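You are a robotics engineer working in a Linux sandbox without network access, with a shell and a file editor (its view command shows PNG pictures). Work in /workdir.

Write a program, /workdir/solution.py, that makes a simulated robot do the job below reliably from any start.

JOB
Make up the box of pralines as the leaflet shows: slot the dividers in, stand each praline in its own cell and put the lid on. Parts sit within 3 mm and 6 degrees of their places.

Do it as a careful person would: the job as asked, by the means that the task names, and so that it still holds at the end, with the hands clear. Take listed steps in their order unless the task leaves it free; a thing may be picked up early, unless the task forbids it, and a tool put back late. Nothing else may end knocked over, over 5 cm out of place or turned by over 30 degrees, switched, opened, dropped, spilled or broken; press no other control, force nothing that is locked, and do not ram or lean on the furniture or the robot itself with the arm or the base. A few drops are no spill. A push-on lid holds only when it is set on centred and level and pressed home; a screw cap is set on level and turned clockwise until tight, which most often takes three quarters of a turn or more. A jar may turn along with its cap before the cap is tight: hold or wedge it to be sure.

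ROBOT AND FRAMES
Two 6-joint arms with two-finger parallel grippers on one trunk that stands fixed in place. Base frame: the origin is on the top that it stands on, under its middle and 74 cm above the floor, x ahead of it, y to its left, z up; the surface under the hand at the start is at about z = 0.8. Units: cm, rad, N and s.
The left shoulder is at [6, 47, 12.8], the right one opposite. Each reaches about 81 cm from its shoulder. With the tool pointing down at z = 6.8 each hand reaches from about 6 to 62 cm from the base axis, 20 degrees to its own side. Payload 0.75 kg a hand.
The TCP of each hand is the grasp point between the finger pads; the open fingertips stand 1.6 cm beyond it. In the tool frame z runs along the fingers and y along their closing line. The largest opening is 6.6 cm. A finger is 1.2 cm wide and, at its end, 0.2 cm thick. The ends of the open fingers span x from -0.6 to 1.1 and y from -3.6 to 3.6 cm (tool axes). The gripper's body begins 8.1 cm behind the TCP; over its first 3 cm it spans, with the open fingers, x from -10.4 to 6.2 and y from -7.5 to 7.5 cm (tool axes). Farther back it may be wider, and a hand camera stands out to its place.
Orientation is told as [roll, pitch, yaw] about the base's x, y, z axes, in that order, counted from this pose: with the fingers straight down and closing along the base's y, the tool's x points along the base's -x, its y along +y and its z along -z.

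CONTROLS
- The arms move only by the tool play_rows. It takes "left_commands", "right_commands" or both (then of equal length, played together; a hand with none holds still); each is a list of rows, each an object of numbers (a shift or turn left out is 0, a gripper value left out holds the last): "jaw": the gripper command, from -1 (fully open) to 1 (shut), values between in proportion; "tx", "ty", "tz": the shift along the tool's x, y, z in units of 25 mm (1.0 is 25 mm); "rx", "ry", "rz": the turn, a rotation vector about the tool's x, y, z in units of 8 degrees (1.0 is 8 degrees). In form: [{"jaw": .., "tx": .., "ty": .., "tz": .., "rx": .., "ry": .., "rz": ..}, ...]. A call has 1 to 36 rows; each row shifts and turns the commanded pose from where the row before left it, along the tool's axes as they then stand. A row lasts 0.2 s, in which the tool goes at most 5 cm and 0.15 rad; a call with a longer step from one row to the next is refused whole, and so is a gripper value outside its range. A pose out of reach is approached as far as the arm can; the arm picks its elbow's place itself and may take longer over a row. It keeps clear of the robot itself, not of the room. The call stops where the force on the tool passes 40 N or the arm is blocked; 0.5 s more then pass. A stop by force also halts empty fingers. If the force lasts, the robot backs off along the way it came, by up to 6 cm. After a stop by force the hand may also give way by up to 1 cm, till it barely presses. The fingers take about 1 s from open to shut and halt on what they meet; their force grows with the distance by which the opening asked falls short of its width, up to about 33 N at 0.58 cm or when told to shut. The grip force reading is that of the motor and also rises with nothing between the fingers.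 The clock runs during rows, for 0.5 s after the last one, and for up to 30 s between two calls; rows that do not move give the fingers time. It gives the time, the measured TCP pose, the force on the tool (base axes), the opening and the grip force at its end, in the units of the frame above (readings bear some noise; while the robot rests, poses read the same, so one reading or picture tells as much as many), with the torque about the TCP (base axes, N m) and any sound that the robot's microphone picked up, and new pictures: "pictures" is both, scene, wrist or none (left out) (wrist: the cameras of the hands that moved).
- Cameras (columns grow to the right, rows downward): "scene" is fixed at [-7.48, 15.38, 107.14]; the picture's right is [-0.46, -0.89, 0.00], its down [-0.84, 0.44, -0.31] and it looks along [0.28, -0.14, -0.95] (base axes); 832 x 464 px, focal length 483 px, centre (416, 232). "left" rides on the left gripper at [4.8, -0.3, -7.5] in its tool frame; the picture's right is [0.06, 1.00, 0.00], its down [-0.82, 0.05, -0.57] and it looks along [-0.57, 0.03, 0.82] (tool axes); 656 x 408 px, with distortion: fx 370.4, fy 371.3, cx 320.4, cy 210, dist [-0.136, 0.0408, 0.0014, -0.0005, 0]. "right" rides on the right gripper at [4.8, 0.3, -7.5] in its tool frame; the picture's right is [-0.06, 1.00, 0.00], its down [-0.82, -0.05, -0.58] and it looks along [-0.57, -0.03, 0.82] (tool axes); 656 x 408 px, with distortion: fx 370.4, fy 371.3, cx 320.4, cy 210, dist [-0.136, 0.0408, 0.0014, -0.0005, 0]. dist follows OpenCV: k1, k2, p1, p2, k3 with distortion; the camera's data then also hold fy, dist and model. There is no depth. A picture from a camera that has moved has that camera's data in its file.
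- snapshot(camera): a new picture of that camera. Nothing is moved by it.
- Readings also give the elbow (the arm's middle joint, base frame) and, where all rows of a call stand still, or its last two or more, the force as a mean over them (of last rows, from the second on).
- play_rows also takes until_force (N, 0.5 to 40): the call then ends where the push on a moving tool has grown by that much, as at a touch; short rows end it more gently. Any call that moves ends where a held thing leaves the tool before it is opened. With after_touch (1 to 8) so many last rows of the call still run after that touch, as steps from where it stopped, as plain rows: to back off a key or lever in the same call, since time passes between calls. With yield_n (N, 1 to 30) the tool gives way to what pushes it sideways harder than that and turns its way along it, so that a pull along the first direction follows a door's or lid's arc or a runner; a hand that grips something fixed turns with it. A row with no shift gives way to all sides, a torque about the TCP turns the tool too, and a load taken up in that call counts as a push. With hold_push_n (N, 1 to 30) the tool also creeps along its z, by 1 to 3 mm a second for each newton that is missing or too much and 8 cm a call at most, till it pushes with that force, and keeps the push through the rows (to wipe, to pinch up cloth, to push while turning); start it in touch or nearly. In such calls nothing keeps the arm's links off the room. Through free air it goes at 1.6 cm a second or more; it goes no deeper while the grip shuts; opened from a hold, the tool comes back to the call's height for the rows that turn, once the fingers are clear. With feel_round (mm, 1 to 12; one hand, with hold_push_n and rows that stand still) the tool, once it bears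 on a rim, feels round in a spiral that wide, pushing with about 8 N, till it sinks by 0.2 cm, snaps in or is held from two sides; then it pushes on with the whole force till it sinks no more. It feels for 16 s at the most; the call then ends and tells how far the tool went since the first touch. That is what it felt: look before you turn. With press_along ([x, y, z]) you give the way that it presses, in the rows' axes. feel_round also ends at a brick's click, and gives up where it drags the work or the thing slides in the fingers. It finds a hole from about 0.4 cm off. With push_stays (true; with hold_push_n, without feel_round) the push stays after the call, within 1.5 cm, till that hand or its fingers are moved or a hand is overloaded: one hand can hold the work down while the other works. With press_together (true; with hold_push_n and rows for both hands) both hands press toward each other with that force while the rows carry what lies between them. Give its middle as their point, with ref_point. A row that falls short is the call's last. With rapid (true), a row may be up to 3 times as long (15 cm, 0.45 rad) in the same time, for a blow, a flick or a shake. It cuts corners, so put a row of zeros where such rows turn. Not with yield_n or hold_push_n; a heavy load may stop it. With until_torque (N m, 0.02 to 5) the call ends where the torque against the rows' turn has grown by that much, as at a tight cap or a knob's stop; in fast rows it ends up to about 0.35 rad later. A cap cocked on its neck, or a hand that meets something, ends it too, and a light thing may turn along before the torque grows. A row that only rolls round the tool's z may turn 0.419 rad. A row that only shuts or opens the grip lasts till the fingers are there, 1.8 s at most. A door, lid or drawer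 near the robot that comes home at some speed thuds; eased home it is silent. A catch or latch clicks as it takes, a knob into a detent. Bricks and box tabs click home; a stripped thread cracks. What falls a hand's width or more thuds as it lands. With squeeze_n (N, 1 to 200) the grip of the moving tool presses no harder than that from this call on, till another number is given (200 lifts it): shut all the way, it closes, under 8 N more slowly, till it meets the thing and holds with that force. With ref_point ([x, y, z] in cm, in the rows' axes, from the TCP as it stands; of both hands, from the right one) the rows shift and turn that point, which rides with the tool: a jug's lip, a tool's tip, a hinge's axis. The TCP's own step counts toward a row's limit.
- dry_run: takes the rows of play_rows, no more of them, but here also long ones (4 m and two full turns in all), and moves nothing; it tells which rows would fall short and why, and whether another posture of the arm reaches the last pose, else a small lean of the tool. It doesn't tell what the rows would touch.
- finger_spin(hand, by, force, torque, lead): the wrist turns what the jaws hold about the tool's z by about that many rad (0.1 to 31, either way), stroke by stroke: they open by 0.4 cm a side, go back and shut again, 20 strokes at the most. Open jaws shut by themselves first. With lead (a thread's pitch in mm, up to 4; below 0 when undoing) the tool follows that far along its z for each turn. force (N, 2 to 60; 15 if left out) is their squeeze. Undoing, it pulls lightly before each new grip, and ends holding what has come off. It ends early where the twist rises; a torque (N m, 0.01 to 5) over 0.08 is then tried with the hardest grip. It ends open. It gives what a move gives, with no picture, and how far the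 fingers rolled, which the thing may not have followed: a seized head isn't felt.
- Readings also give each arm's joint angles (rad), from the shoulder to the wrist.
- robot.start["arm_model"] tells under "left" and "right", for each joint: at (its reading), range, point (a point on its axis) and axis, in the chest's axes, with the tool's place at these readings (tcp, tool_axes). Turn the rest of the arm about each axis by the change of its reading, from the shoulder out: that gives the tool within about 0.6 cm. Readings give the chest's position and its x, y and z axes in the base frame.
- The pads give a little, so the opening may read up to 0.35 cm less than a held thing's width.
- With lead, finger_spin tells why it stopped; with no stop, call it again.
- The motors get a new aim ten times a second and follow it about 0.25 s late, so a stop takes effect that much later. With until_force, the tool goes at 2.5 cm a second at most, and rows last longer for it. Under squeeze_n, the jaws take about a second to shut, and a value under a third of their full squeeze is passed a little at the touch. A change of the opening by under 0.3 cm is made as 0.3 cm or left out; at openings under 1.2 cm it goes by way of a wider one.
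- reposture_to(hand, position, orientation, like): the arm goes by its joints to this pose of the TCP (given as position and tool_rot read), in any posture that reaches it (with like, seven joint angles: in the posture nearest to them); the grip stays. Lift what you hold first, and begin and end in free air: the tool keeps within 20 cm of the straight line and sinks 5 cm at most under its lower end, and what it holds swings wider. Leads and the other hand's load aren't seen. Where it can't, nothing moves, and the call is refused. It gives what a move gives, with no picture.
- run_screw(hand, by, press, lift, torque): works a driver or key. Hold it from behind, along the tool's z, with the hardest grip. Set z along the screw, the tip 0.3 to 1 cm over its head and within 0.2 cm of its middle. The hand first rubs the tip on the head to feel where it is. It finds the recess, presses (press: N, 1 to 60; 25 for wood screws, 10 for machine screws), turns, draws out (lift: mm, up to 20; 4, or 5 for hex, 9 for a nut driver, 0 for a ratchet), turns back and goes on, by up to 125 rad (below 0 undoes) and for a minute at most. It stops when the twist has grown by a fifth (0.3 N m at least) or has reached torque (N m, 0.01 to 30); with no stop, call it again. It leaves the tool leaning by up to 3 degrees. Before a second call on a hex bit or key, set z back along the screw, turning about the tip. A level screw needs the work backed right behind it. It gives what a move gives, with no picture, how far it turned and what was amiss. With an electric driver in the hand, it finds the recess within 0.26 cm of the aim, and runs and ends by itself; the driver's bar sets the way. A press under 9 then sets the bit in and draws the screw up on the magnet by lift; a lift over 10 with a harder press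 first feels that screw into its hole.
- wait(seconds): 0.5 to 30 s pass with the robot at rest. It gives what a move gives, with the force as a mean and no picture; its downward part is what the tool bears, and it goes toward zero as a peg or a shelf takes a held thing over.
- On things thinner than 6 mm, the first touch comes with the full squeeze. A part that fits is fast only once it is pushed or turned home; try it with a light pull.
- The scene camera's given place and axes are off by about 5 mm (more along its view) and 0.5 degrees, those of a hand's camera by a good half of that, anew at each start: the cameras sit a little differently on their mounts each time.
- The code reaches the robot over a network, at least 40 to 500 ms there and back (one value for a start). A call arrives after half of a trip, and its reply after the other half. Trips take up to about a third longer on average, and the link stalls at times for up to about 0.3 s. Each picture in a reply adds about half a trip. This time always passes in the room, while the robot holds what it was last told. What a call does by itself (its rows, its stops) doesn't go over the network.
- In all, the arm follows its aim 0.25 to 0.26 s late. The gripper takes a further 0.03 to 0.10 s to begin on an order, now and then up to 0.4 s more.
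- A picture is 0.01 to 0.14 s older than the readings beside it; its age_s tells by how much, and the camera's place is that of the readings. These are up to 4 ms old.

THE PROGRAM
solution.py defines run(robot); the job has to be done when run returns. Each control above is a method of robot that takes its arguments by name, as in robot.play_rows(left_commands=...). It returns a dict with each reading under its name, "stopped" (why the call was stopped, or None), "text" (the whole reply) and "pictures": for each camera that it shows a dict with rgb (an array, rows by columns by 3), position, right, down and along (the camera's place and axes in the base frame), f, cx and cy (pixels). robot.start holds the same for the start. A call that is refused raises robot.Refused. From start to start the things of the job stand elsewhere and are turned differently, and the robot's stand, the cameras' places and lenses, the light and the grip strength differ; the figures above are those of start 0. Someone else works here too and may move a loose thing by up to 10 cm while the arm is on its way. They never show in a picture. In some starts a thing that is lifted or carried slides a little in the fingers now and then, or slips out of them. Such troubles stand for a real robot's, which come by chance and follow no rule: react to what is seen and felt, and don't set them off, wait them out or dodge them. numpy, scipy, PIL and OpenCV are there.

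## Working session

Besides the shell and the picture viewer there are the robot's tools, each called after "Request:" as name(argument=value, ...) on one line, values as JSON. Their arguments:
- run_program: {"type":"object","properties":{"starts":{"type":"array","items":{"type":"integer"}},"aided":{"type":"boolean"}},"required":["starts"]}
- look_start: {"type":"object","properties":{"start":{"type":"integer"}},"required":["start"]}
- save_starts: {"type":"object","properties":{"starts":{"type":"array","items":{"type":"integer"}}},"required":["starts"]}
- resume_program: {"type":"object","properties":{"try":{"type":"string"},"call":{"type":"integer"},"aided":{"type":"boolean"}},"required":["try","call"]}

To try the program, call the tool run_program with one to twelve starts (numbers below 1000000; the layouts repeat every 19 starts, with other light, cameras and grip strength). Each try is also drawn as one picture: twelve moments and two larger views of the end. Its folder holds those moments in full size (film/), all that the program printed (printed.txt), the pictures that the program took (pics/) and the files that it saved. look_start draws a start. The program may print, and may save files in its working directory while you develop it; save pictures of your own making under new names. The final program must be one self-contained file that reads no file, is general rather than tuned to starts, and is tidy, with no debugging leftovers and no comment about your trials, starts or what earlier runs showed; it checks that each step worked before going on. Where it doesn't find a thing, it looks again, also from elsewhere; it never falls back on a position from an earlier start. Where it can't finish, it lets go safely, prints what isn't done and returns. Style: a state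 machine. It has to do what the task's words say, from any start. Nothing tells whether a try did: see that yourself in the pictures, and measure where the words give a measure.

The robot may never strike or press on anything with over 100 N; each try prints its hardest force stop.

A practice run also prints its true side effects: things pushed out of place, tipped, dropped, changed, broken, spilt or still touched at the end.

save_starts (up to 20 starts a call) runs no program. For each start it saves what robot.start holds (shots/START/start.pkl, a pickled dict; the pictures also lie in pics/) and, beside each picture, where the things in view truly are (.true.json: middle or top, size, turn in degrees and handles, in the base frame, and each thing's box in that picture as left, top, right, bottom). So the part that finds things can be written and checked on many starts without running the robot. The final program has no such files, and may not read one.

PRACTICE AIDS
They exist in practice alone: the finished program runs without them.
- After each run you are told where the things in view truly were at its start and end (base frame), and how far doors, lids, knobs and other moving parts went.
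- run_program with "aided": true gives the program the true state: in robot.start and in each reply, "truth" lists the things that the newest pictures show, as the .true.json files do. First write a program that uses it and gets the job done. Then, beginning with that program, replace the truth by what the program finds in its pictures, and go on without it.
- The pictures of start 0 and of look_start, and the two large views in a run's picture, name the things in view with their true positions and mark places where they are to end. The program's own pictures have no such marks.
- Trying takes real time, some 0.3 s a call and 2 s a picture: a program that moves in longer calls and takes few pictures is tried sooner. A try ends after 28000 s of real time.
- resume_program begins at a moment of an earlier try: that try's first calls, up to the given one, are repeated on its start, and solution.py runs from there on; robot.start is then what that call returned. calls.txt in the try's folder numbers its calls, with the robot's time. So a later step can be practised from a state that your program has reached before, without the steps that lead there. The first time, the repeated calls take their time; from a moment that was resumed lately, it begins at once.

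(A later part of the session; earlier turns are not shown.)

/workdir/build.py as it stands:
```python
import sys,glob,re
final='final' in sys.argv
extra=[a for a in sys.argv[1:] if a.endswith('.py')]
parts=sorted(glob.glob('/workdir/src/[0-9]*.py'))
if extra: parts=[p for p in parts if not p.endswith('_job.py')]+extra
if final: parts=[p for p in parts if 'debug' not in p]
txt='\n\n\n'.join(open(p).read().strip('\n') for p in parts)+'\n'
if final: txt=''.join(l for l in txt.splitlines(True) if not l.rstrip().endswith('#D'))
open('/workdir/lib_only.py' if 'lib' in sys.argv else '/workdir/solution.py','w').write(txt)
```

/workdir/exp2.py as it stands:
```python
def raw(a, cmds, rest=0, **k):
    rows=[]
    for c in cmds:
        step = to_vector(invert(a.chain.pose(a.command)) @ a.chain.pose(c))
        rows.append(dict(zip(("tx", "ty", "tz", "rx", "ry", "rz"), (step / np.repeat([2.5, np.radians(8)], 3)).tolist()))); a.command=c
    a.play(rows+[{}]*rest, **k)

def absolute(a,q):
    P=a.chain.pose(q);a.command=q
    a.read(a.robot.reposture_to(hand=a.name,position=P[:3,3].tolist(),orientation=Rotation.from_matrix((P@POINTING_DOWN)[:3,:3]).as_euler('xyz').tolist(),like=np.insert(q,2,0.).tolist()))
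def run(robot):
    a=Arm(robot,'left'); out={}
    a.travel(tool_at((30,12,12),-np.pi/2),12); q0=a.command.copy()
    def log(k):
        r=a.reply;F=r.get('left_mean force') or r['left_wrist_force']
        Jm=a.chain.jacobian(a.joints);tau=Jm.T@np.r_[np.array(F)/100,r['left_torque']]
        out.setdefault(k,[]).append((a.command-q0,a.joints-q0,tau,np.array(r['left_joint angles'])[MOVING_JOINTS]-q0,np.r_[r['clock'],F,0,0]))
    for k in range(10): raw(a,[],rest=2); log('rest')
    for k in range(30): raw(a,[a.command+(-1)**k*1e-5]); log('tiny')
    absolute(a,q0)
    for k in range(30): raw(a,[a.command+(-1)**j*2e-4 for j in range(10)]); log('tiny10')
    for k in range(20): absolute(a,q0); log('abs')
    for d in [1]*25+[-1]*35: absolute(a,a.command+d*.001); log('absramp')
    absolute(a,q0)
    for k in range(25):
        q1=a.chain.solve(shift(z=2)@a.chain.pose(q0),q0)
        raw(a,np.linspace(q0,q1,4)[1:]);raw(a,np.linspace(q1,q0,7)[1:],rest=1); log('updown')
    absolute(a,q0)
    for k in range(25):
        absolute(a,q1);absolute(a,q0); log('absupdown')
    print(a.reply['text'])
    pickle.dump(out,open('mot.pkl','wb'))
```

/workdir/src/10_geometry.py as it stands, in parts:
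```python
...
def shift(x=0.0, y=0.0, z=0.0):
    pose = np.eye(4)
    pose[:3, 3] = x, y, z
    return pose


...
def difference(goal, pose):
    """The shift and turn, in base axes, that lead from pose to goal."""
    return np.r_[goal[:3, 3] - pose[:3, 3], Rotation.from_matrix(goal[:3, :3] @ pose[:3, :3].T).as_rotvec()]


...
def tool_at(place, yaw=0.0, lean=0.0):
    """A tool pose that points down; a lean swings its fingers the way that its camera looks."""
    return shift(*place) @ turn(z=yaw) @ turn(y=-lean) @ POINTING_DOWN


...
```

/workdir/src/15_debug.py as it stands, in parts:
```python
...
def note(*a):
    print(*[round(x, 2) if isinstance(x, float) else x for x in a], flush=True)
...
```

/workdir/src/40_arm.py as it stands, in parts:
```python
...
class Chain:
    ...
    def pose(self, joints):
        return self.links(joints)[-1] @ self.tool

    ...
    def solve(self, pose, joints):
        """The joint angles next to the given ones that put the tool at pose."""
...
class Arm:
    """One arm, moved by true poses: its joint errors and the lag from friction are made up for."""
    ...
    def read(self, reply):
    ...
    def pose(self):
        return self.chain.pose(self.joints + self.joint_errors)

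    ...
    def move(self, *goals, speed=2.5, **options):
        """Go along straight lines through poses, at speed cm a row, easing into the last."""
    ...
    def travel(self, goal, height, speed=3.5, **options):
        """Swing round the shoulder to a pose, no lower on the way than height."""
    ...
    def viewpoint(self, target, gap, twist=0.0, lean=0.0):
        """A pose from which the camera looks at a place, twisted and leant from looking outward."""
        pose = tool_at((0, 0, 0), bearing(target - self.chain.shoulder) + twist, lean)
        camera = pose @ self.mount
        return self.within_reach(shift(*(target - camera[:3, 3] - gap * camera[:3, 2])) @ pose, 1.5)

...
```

Request:
run_program(starts=[2])

```text
start 2: the program ran to its end; ended at 274 s after 151 calls; force stops 0; side effects: none; picture: runs/010_start2/film.png
truly, at the start (base frame, cm): long divider middle [20.9, 36.0, 1.7], turned -90.0 degrees; long divider middle [23.7, 36.0, 1.7], turned -90.0 degrees; short divider middle [26.5, 36.0, 1.7], turned -90.0 degrees; short divider middle [29.3, 36.0, 1.7], turned -90.0 degrees; short divider middle [32.1, 36.0, 1.7], turned -90.0 degrees; dark praline middle [49.1, 1.4, 1.2], turned -140.0 degrees; dark praline middle [42.7, -35.0, 1.2], turned 162.0 degrees; dark praline middle [43.4, -9.4, 1.2], turned 29.0 degrees; dark praline middle [35.5, -26.6, 2.6], turned 141.0 degrees; cherry praline middle [35.4, -14.7, 2.7], turned 142.0 degrees; cherry praline middle [19.2, -9.7, 1.3], turned -171.0 degrees; cherry praline middle [12.3, -5.3, 1.3], turned 55.0 degrees; cherry praline middle [12.5, -17.6, 1.3], turned -17.0 degrees; pistachio praline middle [32.0, -6.8, 2.6], turned 147.0 degrees; pistachio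 praline middle [18.9, -21.5, 1.2], turned 102.0 degrees; layered praline middle [43.9, -2.4, 1.2], turned 8.0 degrees
truly, at the end (base frame, cm): long divider middle [33.1, 9.9, 2.1], turned -90.0 degrees; long divider middle [30.2, 8.8, 2.3], turned -90.0 degrees; short divider middle [31.2, 5.9, 3.6], turned 1.0 degrees; short divider middle [31.2, 10.0, 3.1], turned 0.0 degrees; short divider middle [31.2, 13.9, 2.7], turned 0.0 degrees; dark praline middle [49.1, 1.4, 1.2], turned -140.0 degrees; dark praline middle [42.7, -35.0, 1.2], turned 162.0 degrees; dark praline middle [43.4, -9.4, 1.2], turned 29.0 degrees; dark praline middle [35.5, -26.6, 2.6], turned 141.0 degrees; cherry praline middle [35.4, -14.7, 2.7], turned 142.0 degrees; cherry praline middle [19.2, -9.7, 1.3], turned -171.0 degrees; cherry praline middle [12.3, -5.3, 1.3], turned 55.0 degrees; cherry praline middle [12.5, -17.6, 1.3], turned -17.0 degrees; pistachio praline middle [32.0, -6.8, 2.6], turned 147.0 degrees; pistachio praline middle [18.9, -21.5, 1.2], turned 102.0 degrees; layered praline middle [43.9, -2.4, 1.2], turned 8.0 degrees
 -2.51  9.18]
grip 0.1 33.3
grip err [-0.54  0.47 -0.92  0.15  0.02  0.13]
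local box 31 0.43 93 [-2.14  1.62  0.21 -0.25  0.07  0.02]
  approach [-0.73  0.09 -0.12 -0.15 -0.07 -0.18] [-1.06  3.07 -5.42 -0.46  5.04  2.62]
local box 32 0.43 88 [-2.36  1.37  0.13 -0.19  0.02  0.02]
watch 33 box 0.51 163 div 0.71 69 slip [-0.04  0.97  0.62 -0.03  0.2  -0.01] at [-0.25  1.31 27.33  3.97 -0.    0.2 ]
  approach [ 0.29 -0.6   0.16 -0.03  0.02 -0.05] [-0.03 -1.79  3.52 -0.51 -1.64  1.03]
  approach [ 0.42 -1.16  0.64 -0.14  0.26  0.04] [ 1.48 -3.3   7.55 -5.24 -5.    2.46]
  approach [-0.94  0.86 -0.13 -0.03  0.13 -0.1 ] [ 0.28  3.06 -5.63 -2.1   1.49  2.86]
  approach [ 1.1  -0.62  1.48 -0.27 -0.38 -0.2 ] [-0.09  3.12  0.54  2.94  3.92  2.49]
  approach [-2.73  1.04 -2.09  0.08  0.31  0.27] [ -1.87   2.4  -11.76  -4.2    5.42  -4.62]
HOVER [-1.07 -2.69  2.26 -0.31  0.06 -0.27] [1.9, -2.4, 5.1]
P1 [-0.1  -0.23 -0.76  0.05  0.01  0.18] [1.2, -1.7, 4.9]
P2 [ 0.79  1.39 -2.79  0.59 -0.04 -0.05] [-7.5, 9.9, 0.3]
P3 [-0.58  1.28  3.25  0.23  0.33  0.12] [7.5, -9.6, 1.7]
P4 [-0.77 -0.41 12.06 -0.23  0.85  0.05] [-2.6, 5.0, 26.1]
seated 34 box 0.46 145 div 0.75 57 slip [ 0.01 -0.07  0.17  0.55 -0.03 -0.  ] at [-0.76 -0.48 10.23  0.32  0.82  0.04]
divider 4 lean 0.0
local rack 35 1.0 49 [ 0.74 -0.26 -0.08 -0.    0.02 -0.26]
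  approach [ 1.04  0.82  0.27  0.14 -0.28 -0.08] [ 1.13  0.85  0.16  5.69  2.35 -1.2 ]
  approach [ 0.08 -0.43  0.37  0.02  0.24 -0.26] [-0.32 -2.03  4.17 -1.82 -6.04  5.36]
grip 0.1 33.9
grip err [ 0.04  0.44 -0.38 -0.02 -0.29  0.26]
local box 36 0.33 70 [-2.09  1.17  0.13 -0.15  0.04 -0.08]
  approach [-1.44  0.14 -0.83 -0.28  0.12 -0.25] [-0.34  3.13 -8.08 -5.07  7.17  6.57]
local box 37 0.34 64 [-1.97  1.19  0.14 -0.19  0.12 -0.02]
watch 38 box 0.48 154 div 0.69 54 slip [-0.    0.31  0.67 -0.33  0.11  0.  ] at [-0.02 -0.41 28.14  3.61 -0.12  0.32]
  approach [ 1.16 -0.42 -0.18  0.23  0.11 -0.02] [ 1.01 -5.91  8.56  1.36 -6.93  0.31]
  approach [ 0.28 -0.51  0.22  0.   -0.01 -0.05] [-0.3  -1.37  2.96  0.18 -1.55  0.36]
HOVER [ 0.51  0.26 -0.24  0.01  0.    0.05] [-0.3, -1.0, 3.8]
P1 [-0.39 -0.35 -0.49  0.17 -0.15 -0.36] [-0.3, 0.4, 3.3]
P2 [ 0.88  0.18 -1.18  0.27 -0.02 -0.11] [1.3, -1.9, 4.4]
P3 [-0.64 -0.26  0.1   0.4  -0.24  0.06] [6.5, -10.6, -1.2]
P4 [-0.48 -1.87  6.85 -0.3   0.15  0.03] [0.0, -0.2, 19.4]
seated 39 box 0.44 143 div 0.84 63 slip [-0.02  0.18  0.06  0.69  0.15  0.  ] at [-0.5  -1.69  4.91  0.39  0.3   0.03]
calls 151 clock 273.4
```

```bash
cd /workdir; grep -A100 'divider 0' runs/010_start2/printed.txt | cut -c1-170 | grep -v local
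```

```text
divider 0 lean 0.0
  approach [ 0.01 -0.2  -0.77  0.1   0.01  0.47] [ -1.95  -3.97  -0.05   1.54   2.73 -11.17]
grip 0.07 33.0
grip err [-0.05  0.08  0.31 -0.01  0.17 -0.12]
  approach [-1.59  0.48 -2.2  -0.08 -0.09 -0.2 ] [ -2.42   3.14 -13.03   0.61  11.98   0.45]
  approach [ 0.77 -0.1  -1.15  0.42  0.27  0.01] [  1.13  -8.87  10.66   0.15 -10.57   1.15]
watch 18 box 0.65 116 div 0.98 132 slip [ 0.05  1.54  0.76 -0.12  0.18 -0.05] at [-0.38  2.2  28.56  2.41  0.06 -0.06]
  approach [ 0.54 -0.68 -0.16 -0.12  0.11 -0.1 ] [ 1.29 -2.52  3.82 -2.81 -0.51  4.  ]
  approach [-0.63  0.53 -0.2   0.2   0.13  0.17] [-0.46 -0.4  -0.14 -0.11 -3.63 -3.36]
  approach [-0.24  0.77  1.14  0.06 -0.11 -0.12] [-0.46  4.09 -2.94  2.35 -0.85  0.91]
  approach [ 0.4   0.21 -0.66  0.06  0.17 -0.04] [ 1.73 -2.53  1.91 -1.9  -1.72  3.17]
HOVER [-0.35 -0.2   0.66 -0.06 -0.17  0.05] [0.8, -2.7, 4.4]
P1 [-0.71  0.85  0.3   0.37  0.13  0.03] [0.1, -1.6, 3.4]
P2 [-0.78  0.71 -1.16  0.37  0.11 -0.18] [-8.0, 11.3, -0.5]
P3 [ 0.56  0.7  -0.91  0.43  0.12  0.04] [8.9, -14.3, -2.0]
P4 [ 0.69 -0.53  1.64 -0.03  0.02 -0.06] [1.7, -2.4, 8.3]
seated 19 box 0.72 129 div 1.0 69 slip [ 0.    1.11 -0.28  0.04  0.02 -0.  ] at [ 0.7   0.57 -0.63  0.02  0.04 -0.06]
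divider 1 lean 0.0
  approach [-0.78  0.51 -1.37  0.07  0.14  0.38] [ 0.24 -2.89 -3.4  -0.66  3.53 -5.99]
grip 0.07 32.5
grip err [ 0.27 -0.43  1.19  0.01 -0.01 -0.04]
  approach [-1.03  1.24 -0.89  0.24 -0.01  0.22] [-1.49  1.6  -5.99  2.14  0.82 -6.14]
watch 23 box 0.64 156 div 0.97 135 slip [ 0.1   0.92  0.18  0.02  0.18 -0.09] at [ 1.01  0.51 27.82  2.8   0.18 -0.31]
  approach [ 2.59  0.63 -1.39 -0.16 -0.23  0.35] [ 4.79 -1.31 -2.71  2.24  8.48 -2.35]
  approach [ 2.69  0.63 -1.5  -0.17 -0.24  0.24] [ 4.94 -1.45 -2.84  2.36  8.98 -0.28]
  approach [ 2.69  0.63 -1.5  -0.17 -0.24  0.24] [ 4.94 -1.45 -2.84  2.36  8.98 -0.28]
  approach [ 2.69  0.63 -1.5  -0.17 -0.24  0.24] [ 4.94 -1.45 -2.84  2.36  8.98 -0.28]
  approach [ 2.69  0.63 -1.5  -0.17 -0.24  0.24] [ 4.94 -1.45 -2.84  2.36  8.98 -0.28]
HOVER [-2.74 -0.44  1.56  0.18  0.22 -0.25] [4.3, -8.5, -4.3]
P1 [-0.62 -3.72  9.03 -0.98 -0.4  -0.24] [1.5, -5.4, 2.9]
P2 [-1.72  0.26  7.41 -0.61 -0.3  -0.11] [-0.9, 2.1, 1.7]
P3 [-1.35 -3.17  3.95  0.05  0.13 -0.8 ] [2.2, -3.6, 6.7]
P4 [-0.7  -6.13 11.63 -1.26 -0.43 -0.54] [2.3, -6.1, 12.0]
seated 24 box 0.65 159 div 0.99 168 slip [-0.07 -1.68 -0.6  -5.46  0.48 -0.05] at [-0.78 -7.82  9.07 -6.72  0.08 -0.61]
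divider 2 lean 0.0
  approach [-0.18  1.33 -0.64  0.53 -0.04 -0.05] [-2.59 -1.71 -1.07 11.28 -1.14 -9.35]
  approach [-0.03 -1.19 -0.86  0.12  0.48 -0.04] [-2.58 -9.58  6.07 -3.06 -4.78  0.1 ]
  approach [-0.42  0.22  0.54 -0.13 -0.1   0.01] [ 0.86  4.72 -2.47 -1.51  0.32  1.69]
grip 0.1 33.4
grip err [ 0.43  0.27 -0.97  0.33  0.06  0.45]
  approach [ 0.34 -0.19  0.98 -0.43  0.02 -0.32] [ 2.02  3.87 -3.25 -4.25  4.97  9.21]
watch 28 box 0.63 197 div 0.77 65 slip [-0.03  0.86  0.68  0.38  0.19 -0.01] at [ 0.36  2.27 26.3   4.34 -0.25  0.31]
  approach [ 1.19 -0.29  0.28  0.04  0.    0.21] [ 1.62 -2.99  6.15  0.37 -3.64 -2.33]
  approach [-0.02 -2.13  2.16 -0.65 -0.34 -0.02] [-1.91  5.18 -0.98 -1.51  8.65 -0.57]
  approach [-2.12  2.23 -1.9   0.51 -0.02 -0.05] [ -3.2    3.21 -12.17   5.19   1.89  -3.79]
  approach [-0.51 -0.54  0.85 -0.02  0.23  0.08] [-0.01 -0.96  4.43 -3.65 -5.38 -0.63]
HOVER [ 0.55 -0.67 -0.82 -0.23 -0.02 -0.08] [1.7, -1.3, 3.5]
P1 [-0.35  0.32  0.15 -0.25  0.07  0.03] [1.4, -2.6, 4.9]
P2 [ 0.64  1.34  0.22  0.12  0.08 -0.21] [-7.5, 10.6, 0.5]
P3 [-0.67  0.45  7.94  0.22  0.49 -0.05] [3.9, -6.6, 6.9]
P4 [-0.77 -1.27 16.68 -0.4   0.88  0.  ] [-5.6, 8.0, 23.5]
seated 29 box 0.57 178 div 0.53 45 slip [ 0.01 -3.89  0.72  0.72 -0.02 -0.01] at [-0.75 -5.16 15.43  0.32  0.86 -0.01]
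divider 3 lean 0.0
  approach [2.46 1.15 0.25 0.56 0.15 0.19] [ 2.56 -8.41 10.74 10.07 -9.1  -7.56]
  approach [ 0.33  0.07  0.24 -0.09  0.13 -0.24] [ 2.75 -0.91  2.13 -3.33 -2.51  9.18]
grip 0.1 33.3
grip err [-0.54  0.47 -0.92  0.15  0.02  0.13]
  approach [-0.73  0.09 -0.12 -0.15 -0.07 -0.18] [-1.06  3.07 -5.42 -0.46  5.04  2.62]
watch 33 box 0.51 163 div 0.71 69 slip [-0.04  0.97  0.62 -0.03  0.2  -0.01] at [-0.25  1.31 27.33  3.97 -0.    0.2 ]
  approach [ 0.29 -0.6   0.16 -0.03  0.02 -0.05] [-0.03 -1.79  3.52 -0.51 -1.64  1.03]
  approach [ 0.42 -1.16  0.64 -0.14  0.26  0.04] [ 1.48 -3.3   7.55 -5.24 -5.    2.46]
  approach [-0.94  0.86 -0.13 -0.03  0.13 -0.1 ] [ 0.28  3.06 -5.63 -2.1   1.49  2.86]
  approach [ 1.1  -0.62  1.48 -0.27 -0.38 -0.2 ] [-0.09  3.12  0.54  2.94  3.92  2.49]
  approach [-2.73  1.04 -2.09  0.08  0.31  0.27] [ -1.87   2.4  -11.76  -4.2    5.42  -4.62]
HOVER [-1.07 -2.69  2.26 -0.31  0.06 -0.27] [1.9, -2.4, 5.1]
P1 [-0.1  -0.23 -0.76  0.05  0.01  0.18] [1.2, -1.7, 4.9]
P2 [ 0.79  1.39 -2.79  0.59 -0.04 -0.05] [-7.5, 9.9, 0.3]
P3 [-0.58  1.28  3.25  0.23  0.33  0.12] [7.5, -9.6, 1.7]
P4 [-0.77 -0.41 12.06 -0.23  0.85  0.05] [-2.6, 5.0, 26.1]
seated 34 box 0.46 145 div 0.75 57 slip [ 0.01 -0.07  0.17  0.55 -0.03 -0.  ] at [-0.76 -0.48 10.23  0.32  0.82  0.04]
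divider 4 lean 0.0
  approach [ 1.04  0.82  0.27  0.14 -0.28 -0.08] [ 1.13  0.85  0.16  5.69  2.35 -1.2 ]
  approach [ 0.08 -0.43  0.37  0.02  0.24 -0.26] [-0.32 -2.03  4.17 -1.82 -6.04  5.36]
grip 0.1 33.9
grip err [ 0.04  0.44 -0.38 -0.02 -0.29  0.26]
  approach [-1.44  0.14 -0.83 -0.28  0.12 -0.25] [-0.34  3.13 -8.08 -5.07  7.17  6.57]
watch 38 box 0.48 154 div 0.69 54 slip [-0.    0.31  0.67 -0.33  0.11  0.  ] at [-0.02 -0.41 28.14  3.61 -0.12  0.32]
  approach [ 1.16 -0.42 -0.18  0.23  0.11 -0.02] [ 1.01 -5.91  8.56  1.36 -6.93  0.31]
  approach [ 0.28 -0.51  0.22  0.   -0.01 -0.05] [-0.3  -1.37  2.96  0.18 -1.55  0.36]
HOVER [ 0.51  0.26 -0.24  0.01  0.    0.05] [-0.3, -1.0, 3.8]
P1 [-0.39 -0.35 -0.49  0.17 -0.15 -0.36] [-0.3, 0.4, 3.3]
P2 [ 0.88  0.18 -1.18  0.27 -0.02 -0.11] [1.3, -1.9, 4.4]
P3 [-0.64 -0.26  0.1   0.4  -0.24  0.06] [6.5, -10.6, -1.2]
P4 [-0.48 -1.87  6.85 -0.3   0.15  0.03] [0.0, -0.2, 19.4]
seated 39 box 0.44 143 div 0.84 63 slip [-0.02  0.18  0.06  0.69  0.15  0.  ] at [-0.5  -1.69  4.91  0.39  0.3   0.03]
calls 151 clock 273.4
```

```bash
cd /workdir; python3 - <<'E'
s=open('exp2.py').read()
s=s[:s.index('def run(')]+'''
def run(robot):
    a=Arm(robot,'left'); R=Arm(robot,'right'); out={}
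    R.travel(tool_at((28,-40,18)),12)
    a.travel(tool_at((31,10,12),-np.pi/2),12); q0=a.command.copy()
    def at(x,y,z): return a.chain.solve(shift(x,y,z)@a.chain.pose(q0),q0)
    V=[('z1 n4',at(0,0,1),4),('z2 n1',at(0,0,2),1),('z2 n2',at(0,0,2),2),('z2 n4',at(0,0,2),4),('z2 n10',at(0,0,2),10),('z4 n2',at(0,0,4),2),('z4 n6',at(0,0,4),6),
       ('in1 n2',at(-.6,1,2),2),('in1 n6',at(-.6,1,2),6),('out1 n2',at(.6,-1,2),2),('out1 n6',at(.6,-1,2),6)]
    for name,q1,n in V:
        absolute(a,q0);E=[];F=[]
        for k in range(9):
            raw(a,[q1,q1,q1]+list(np.linspace(q1,q0,n+1)[1:]),rest=1);E.append(np.r_[difference(a.reading,a.chain.pose(q0))[:3]*10,(a.joints-q0)*1000]);F.append(a.reply['left_wrist_force'])
        E=np.array(E)[1:];d=np.diff(E,axis=0)
        note(name.ljust(8),((q1-q0)*1000)[[1,2,4]].round(0),'first',E[0].round(1),'drift',d.mean(0)[:3],'noise',(d.std(0)/1.41).round(1),np.std(F,0).round(1))
    P=R.viewpoint(np.r_[31,10,2.5+9],29,-.35,.25);R.travel(P,20);note(R.pose[:3,3],R.reply['stopped'])
    for x,y in((33,11),(31,10),(29,11),(29,9),(27,8),(26,6)):
        a.move(tool_at((x,y,15),-np.pi/2));note(x,y,a.pose[:3,3],a.reply['stopped'],[l for l in a.reply['text'].split('\\n') if not l.startswith(('left','right','chest','clock'))])
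'''
open('exp2.py','w').write(s)
E
python3 build.py exp2.py
```

```text
(no output)
```

Request:
run_program(starts=[2])

```text
start 2: the program ran to its end; ended at 257 s after 119 calls; force stops 0; side effects: none; picture: runs/011_start2/film.png
truly, at the start (base frame, cm): long divider middle [20.9, 36.0, 1.7], turned -90.0 degrees; long divider middle [23.7, 36.0, 1.7], turned -90.0 degrees; short divider middle [26.5, 36.0, 1.7], turned -90.0 degrees; short divider middle [29.3, 36.0, 1.7], turned -90.0 degrees; short divider middle [32.1, 36.0, 1.7], turned -90.0 degrees; dark praline middle [49.1, 1.4, 1.2], turned -140.0 degrees; dark praline middle [42.7, -35.0, 1.2], turned 162.0 degrees; dark praline middle [43.4, -9.4, 1.2], turned 29.0 degrees; dark praline middle [35.5, -26.6, 2.6], turned 141.0 degrees; cherry praline middle [35.4, -14.7, 2.7], turned 142.0 degrees; cherry praline middle [19.2, -9.7, 1.3], turned -171.0 degrees; cherry praline middle [12.3, -5.3, 1.3], turned 55.0 degrees; cherry praline middle [12.5, -17.6, 1.3], turned -17.0 degrees; pistachio praline middle [32.0, -6.8, 2.6], turned 147.0 degrees; pistachio praline middle [18.9, -21.5, 1.2], turned 102.0 degrees; layered praline middle [43.9, -2.4, 1.2], turned 8.0 degrees
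truly, at the end (base frame, cm): long divider middle [20.9, 36.0, 1.7], turned -90.0 degrees; long divider middle [23.7, 36.0, 1.7], turned -90.0 degrees; short divider middle [26.5, 36.0, 1.7], turned -90.0 degrees; short divider middle [29.3, 36.0, 1.7], turned -90.0 degrees; short divider middle [32.1, 36.0, 1.7], turned -90.0 degrees; dark praline middle [49.1, 1.4, 1.2], turned -140.0 degrees; dark praline middle [42.7, -35.0, 1.2], turned 162.0 degrees; dark praline middle [43.4, -9.4, 1.2], turned 29.0 degrees; dark praline middle [35.5, -26.6, 2.6], turned 141.0 degrees; cherry praline middle [35.4, -14.7, 2.7], turned 142.0 degrees; cherry praline middle [19.2, -9.7, 1.3], turned -171.0 degrees; cherry praline middle [12.3, -5.3, 1.3], turned 55.0 degrees; cherry praline middle [12.5, -17.6, 1.3], turned -17.0 degrees; pistachio praline middle [32.0, -6.8, 2.6], turned 147.0 degrees; pistachio praline middle [18.9, -21.5, 1.2], turned 102.0 degrees; layered praline middle [43.9, -2.4, 1.2], turned 8.0 degrees
z1 n4    [ -7. -23.  30.] first [-0.1  0.6 -3.5 -0.3  8.6 -1.2 -0.5  4.5  2. ] drift [ 0.   -0.1  -0.04] noise [0.5 0.5 0.9 0.5 0.8 4.1 0.4 2.3 0.6] [1.  1.3 0.3]
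z2 n1    [-13. -48.  61.] first [-1.5 -0.6 -4.9  3.7 10.4  0.8 -0.6  0.7  6.2] drift [-0.01  0.21  0.  ] noise [0.4 0.6 1.  0.5 0.9 3.6 0.5 2.1 0.9] [1.2 1.6 0.5]
z2 n2    [-13. -48.  61.] first [-0.5 -0.2 -3.   1.3  8.2 -2.3 -0.2  3.8  2.6] drift [ 0.19 -0.06  0.2 ] noise [0.5 0.5 0.7 0.5 0.9 3.2 0.4 1.7 0.5] [0.7 1.6 0.7]
z2 n4    [-13. -48.  61.] first [-0.6  1.5 -5.3 -0.5  9.   4.3 -0.5  2.2  1.9] drift [-0.13  0.01 -0.27] noise [0.4 0.5 1.  0.2 0.6 3.7 0.3 2.3 0.2] [0.7 1.2 0.5]
z2 n10   [-13. -48.  61.] first [-0.7  1.1 -5.2 -0.3  8.7  4.4  0.6  0.7  0.8] drift [ 0.19 -0.14  0.2 ] noise [0.5 0.6 0.9 0.4 0.4 2.6 0.7 1.7 0.6] [0.8 1.2 0.7]
z4 n2    [ -22. -101.  124.] first [ 0.7  0.2 -2.4 -2.   7.7 -3.7  0.9  3.9  0.1] drift [-0.19 -0.01 -0.01] noise [0.8 1.2 1.7 0.8 1.8 7.6 0.6 3.2 1.1] [1.  1.3 0.6]
z4 n6    [ -22. -101.  124.] first [-0.6  1.1 -1.7  0.2  3.   1.1 -1.1  5.   2.7] drift [ 0.19 -0.3  -0.01] noise [0.5 0.8 0.6 1.1 2.1 4.7 0.8 2.6 0.9] [0.8 0.5 0.5]
in1 n2   [-53.  11.  42.] first [-1.6  2.3 -3.9  0.2  2.4  9.7 -0.3  1.3  2.5] drift [ 0.07  0.34 -0.17] noise [0.7 0.4 1.6 1.3 2.5 2.8 0.4 2.2 1.4] [2.1 2.7 1.3]
in1 n6   [-53.  11.  42.] first [-1.8  3.2 -4.9 -0.4  1.8 14.  -0.5 -0.3  2. ] drift [-0.23  0.2  -0.33] noise [0.4 0.6 0.7 0.2 1.6 2.2 0.3 2.7 0.2] [2.1 2.5 1.5]
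out1 n2  [  27. -110.   82.] first [ -2.2   2.5 -13.4   1.3  21.1  13.6  -0.9  -2.6   3.9] drift [ 0.13 -0.5   0.14] noise [0.7 0.3 1.4 1.4 1.9 3.9 0.7 3.2 1.2] [0.9 0.9 0.4]
out1 n6  [  27. -110.   82.] first [ -0.6   0.2 -13.8   1.2  30.7   0.1  -0.9   1.3   1.8] drift [0.04 0.03 0.04] noise [0.2 0.3 0.9 0.3 0.8 3.  0.7 2.1 1.2] [0.4 0.5 0.5]
[19.64 -0.71 24.43] None
33 11 [33.02 11.2  14.66] None []
31 10 [31.04  9.97 15.08] None []
29 11 [29.06 10.95 15.1 ] None []
29 9 [28.81  9.   14.79] None []
27 8 [27.02  8.   14.86] None []
26 6 [26.57  7.32 15.29] None []
```

```bash
cd /workdir; head -12 runs/011_start2/printed.txt | cut -c1-220
```

```text
z1 n4    [ -7. -23.  30.] first [-0.1  0.6 -3.5 -0.3  8.6 -1.2 -0.5  4.5  2. ] drift [ 0.   -0.1  -0.04] noise [0.5 0.5 0.9 0.5 0.8 4.1 0.4 2.3 0.6] [1.  1.3 0.3]
z2 n1    [-13. -48.  61.] first [-1.5 -0.6 -4.9  3.7 10.4  0.8 -0.6  0.7  6.2] drift [-0.01  0.21  0.  ] noise [0.4 0.6 1.  0.5 0.9 3.6 0.5 2.1 0.9] [1.2 1.6 0.5]
z2 n2    [-13. -48.  61.] first [-0.5 -0.2 -3.   1.3  8.2 -2.3 -0.2  3.8  2.6] drift [ 0.19 -0.06  0.2 ] noise [0.5 0.5 0.7 0.5 0.9 3.2 0.4 1.7 0.5] [0.7 1.6 0.7]
z2 n4    [-13. -48.  61.] first [-0.6  1.5 -5.3 -0.5  9.   4.3 -0.5  2.2  1.9] drift [-0.13  0.01 -0.27] noise [0.4 0.5 1.  0.2 0.6 3.7 0.3 2.3 0.2] [0.7 1.2 0.5]
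z2 n10   [-13. -48.  61.] first [-0.7  1.1 -5.2 -0.3  8.7  4.4  0.6  0.7  0.8] drift [ 0.19 -0.14  0.2 ] noise [0.5 0.6 0.9 0.4 0.4 2.6 0.7 1.7 0.6] [0.8 1.2 0.7]
z4 n2    [ -22. -101.  124.] first [ 0.7  0.2 -2.4 -2.   7.7 -3.7  0.9  3.9  0.1] drift [-0.19 -0.01 -0.01] noise [0.8 1.2 1.7 0.8 1.8 7.6 0.6 3.2 1.1] [1.  1.3 0.6]
z4 n6    [ -22. -101.  124.] first [-0.6  1.1 -1.7  0.2  3.   1.1 -1.1  5.   2.7] drift [ 0.19 -0.3  -0.01] noise [0.5 0.8 0.6 1.1 2.1 4.7 0.8 2.6 0.9] [0.8 0.5 0.5]
in1 n2   [-53.  11.  42.] first [-1.6  2.3 -3.9  0.2  2.4  9.7 -0.3  1.3  2.5] drift [ 0.07  0.34 -0.17] noise [0.7 0.4 1.6 1.3 2.5 2.8 0.4 2.2 1.4] [2.1 2.7 1.3]
in1 n6   [-53.  11.  42.] first [-1.8  3.2 -4.9 -0.4  1.8 14.  -0.5 -0.3  2. ] drift [-0.23  0.2  -0.33] noise [0.4 0.6 0.7 0.2 1.6 2.2 0.3 2.7 0.2] [2.1 2.5 1.5]
out1 n2  [  27. -110.   82.] first [ -2.2   2.5 -13.4   1.3  21.1  13.6  -0.9  -2.6   3.9] drift [ 0.13 -0.5   0.14] noise [0.7 0.3 1.4 1.4 1.9 3.9 0.7 3.2 1.2] [0.9 0.9 0.4]
out1 n6  [  27. -110.   82.] first [ -0.6   0.2 -13.8   1.2  30.7   0.1  -0.9   1.3   1.8] drift [0.04 0.03 0.04] noise [0.2 0.3 0.9 0.3 0.8 3.  0.7 2.1 1.2] [0.4 0.5 0.5]
[19.64 -0.71 24.43] None
```

```bash
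cd /workdir && ls && wc -l src/* exp1.py build.py tools/*
```

```text
build.py
exp1.py
exp2.py
pics
runs
shots
solution.py
src
start0
t1.py
t10.py
t11.py
t12.py
t13.py
t14.py
t2.py
t3.py
t4.py
t5.py
t6.py
t7.py
t8.py
t9.py
tools
v
   97 src/10_geometry.py
   26 src/15_debug.py
  186 src/20_picture.py
  198 src/30_shapes.py
  207 src/40_arm.py
   45 src/50_calibration.py
   74 exp1.py
    9 build.py
   15 tools/crop.py
   45 tools/dev.py
   24 tools/kin.py
   32 tools/lib0.py
   14 tools/mont.py
   13 tools/plot.py
  202 tools/vis.py
 1187 total
```

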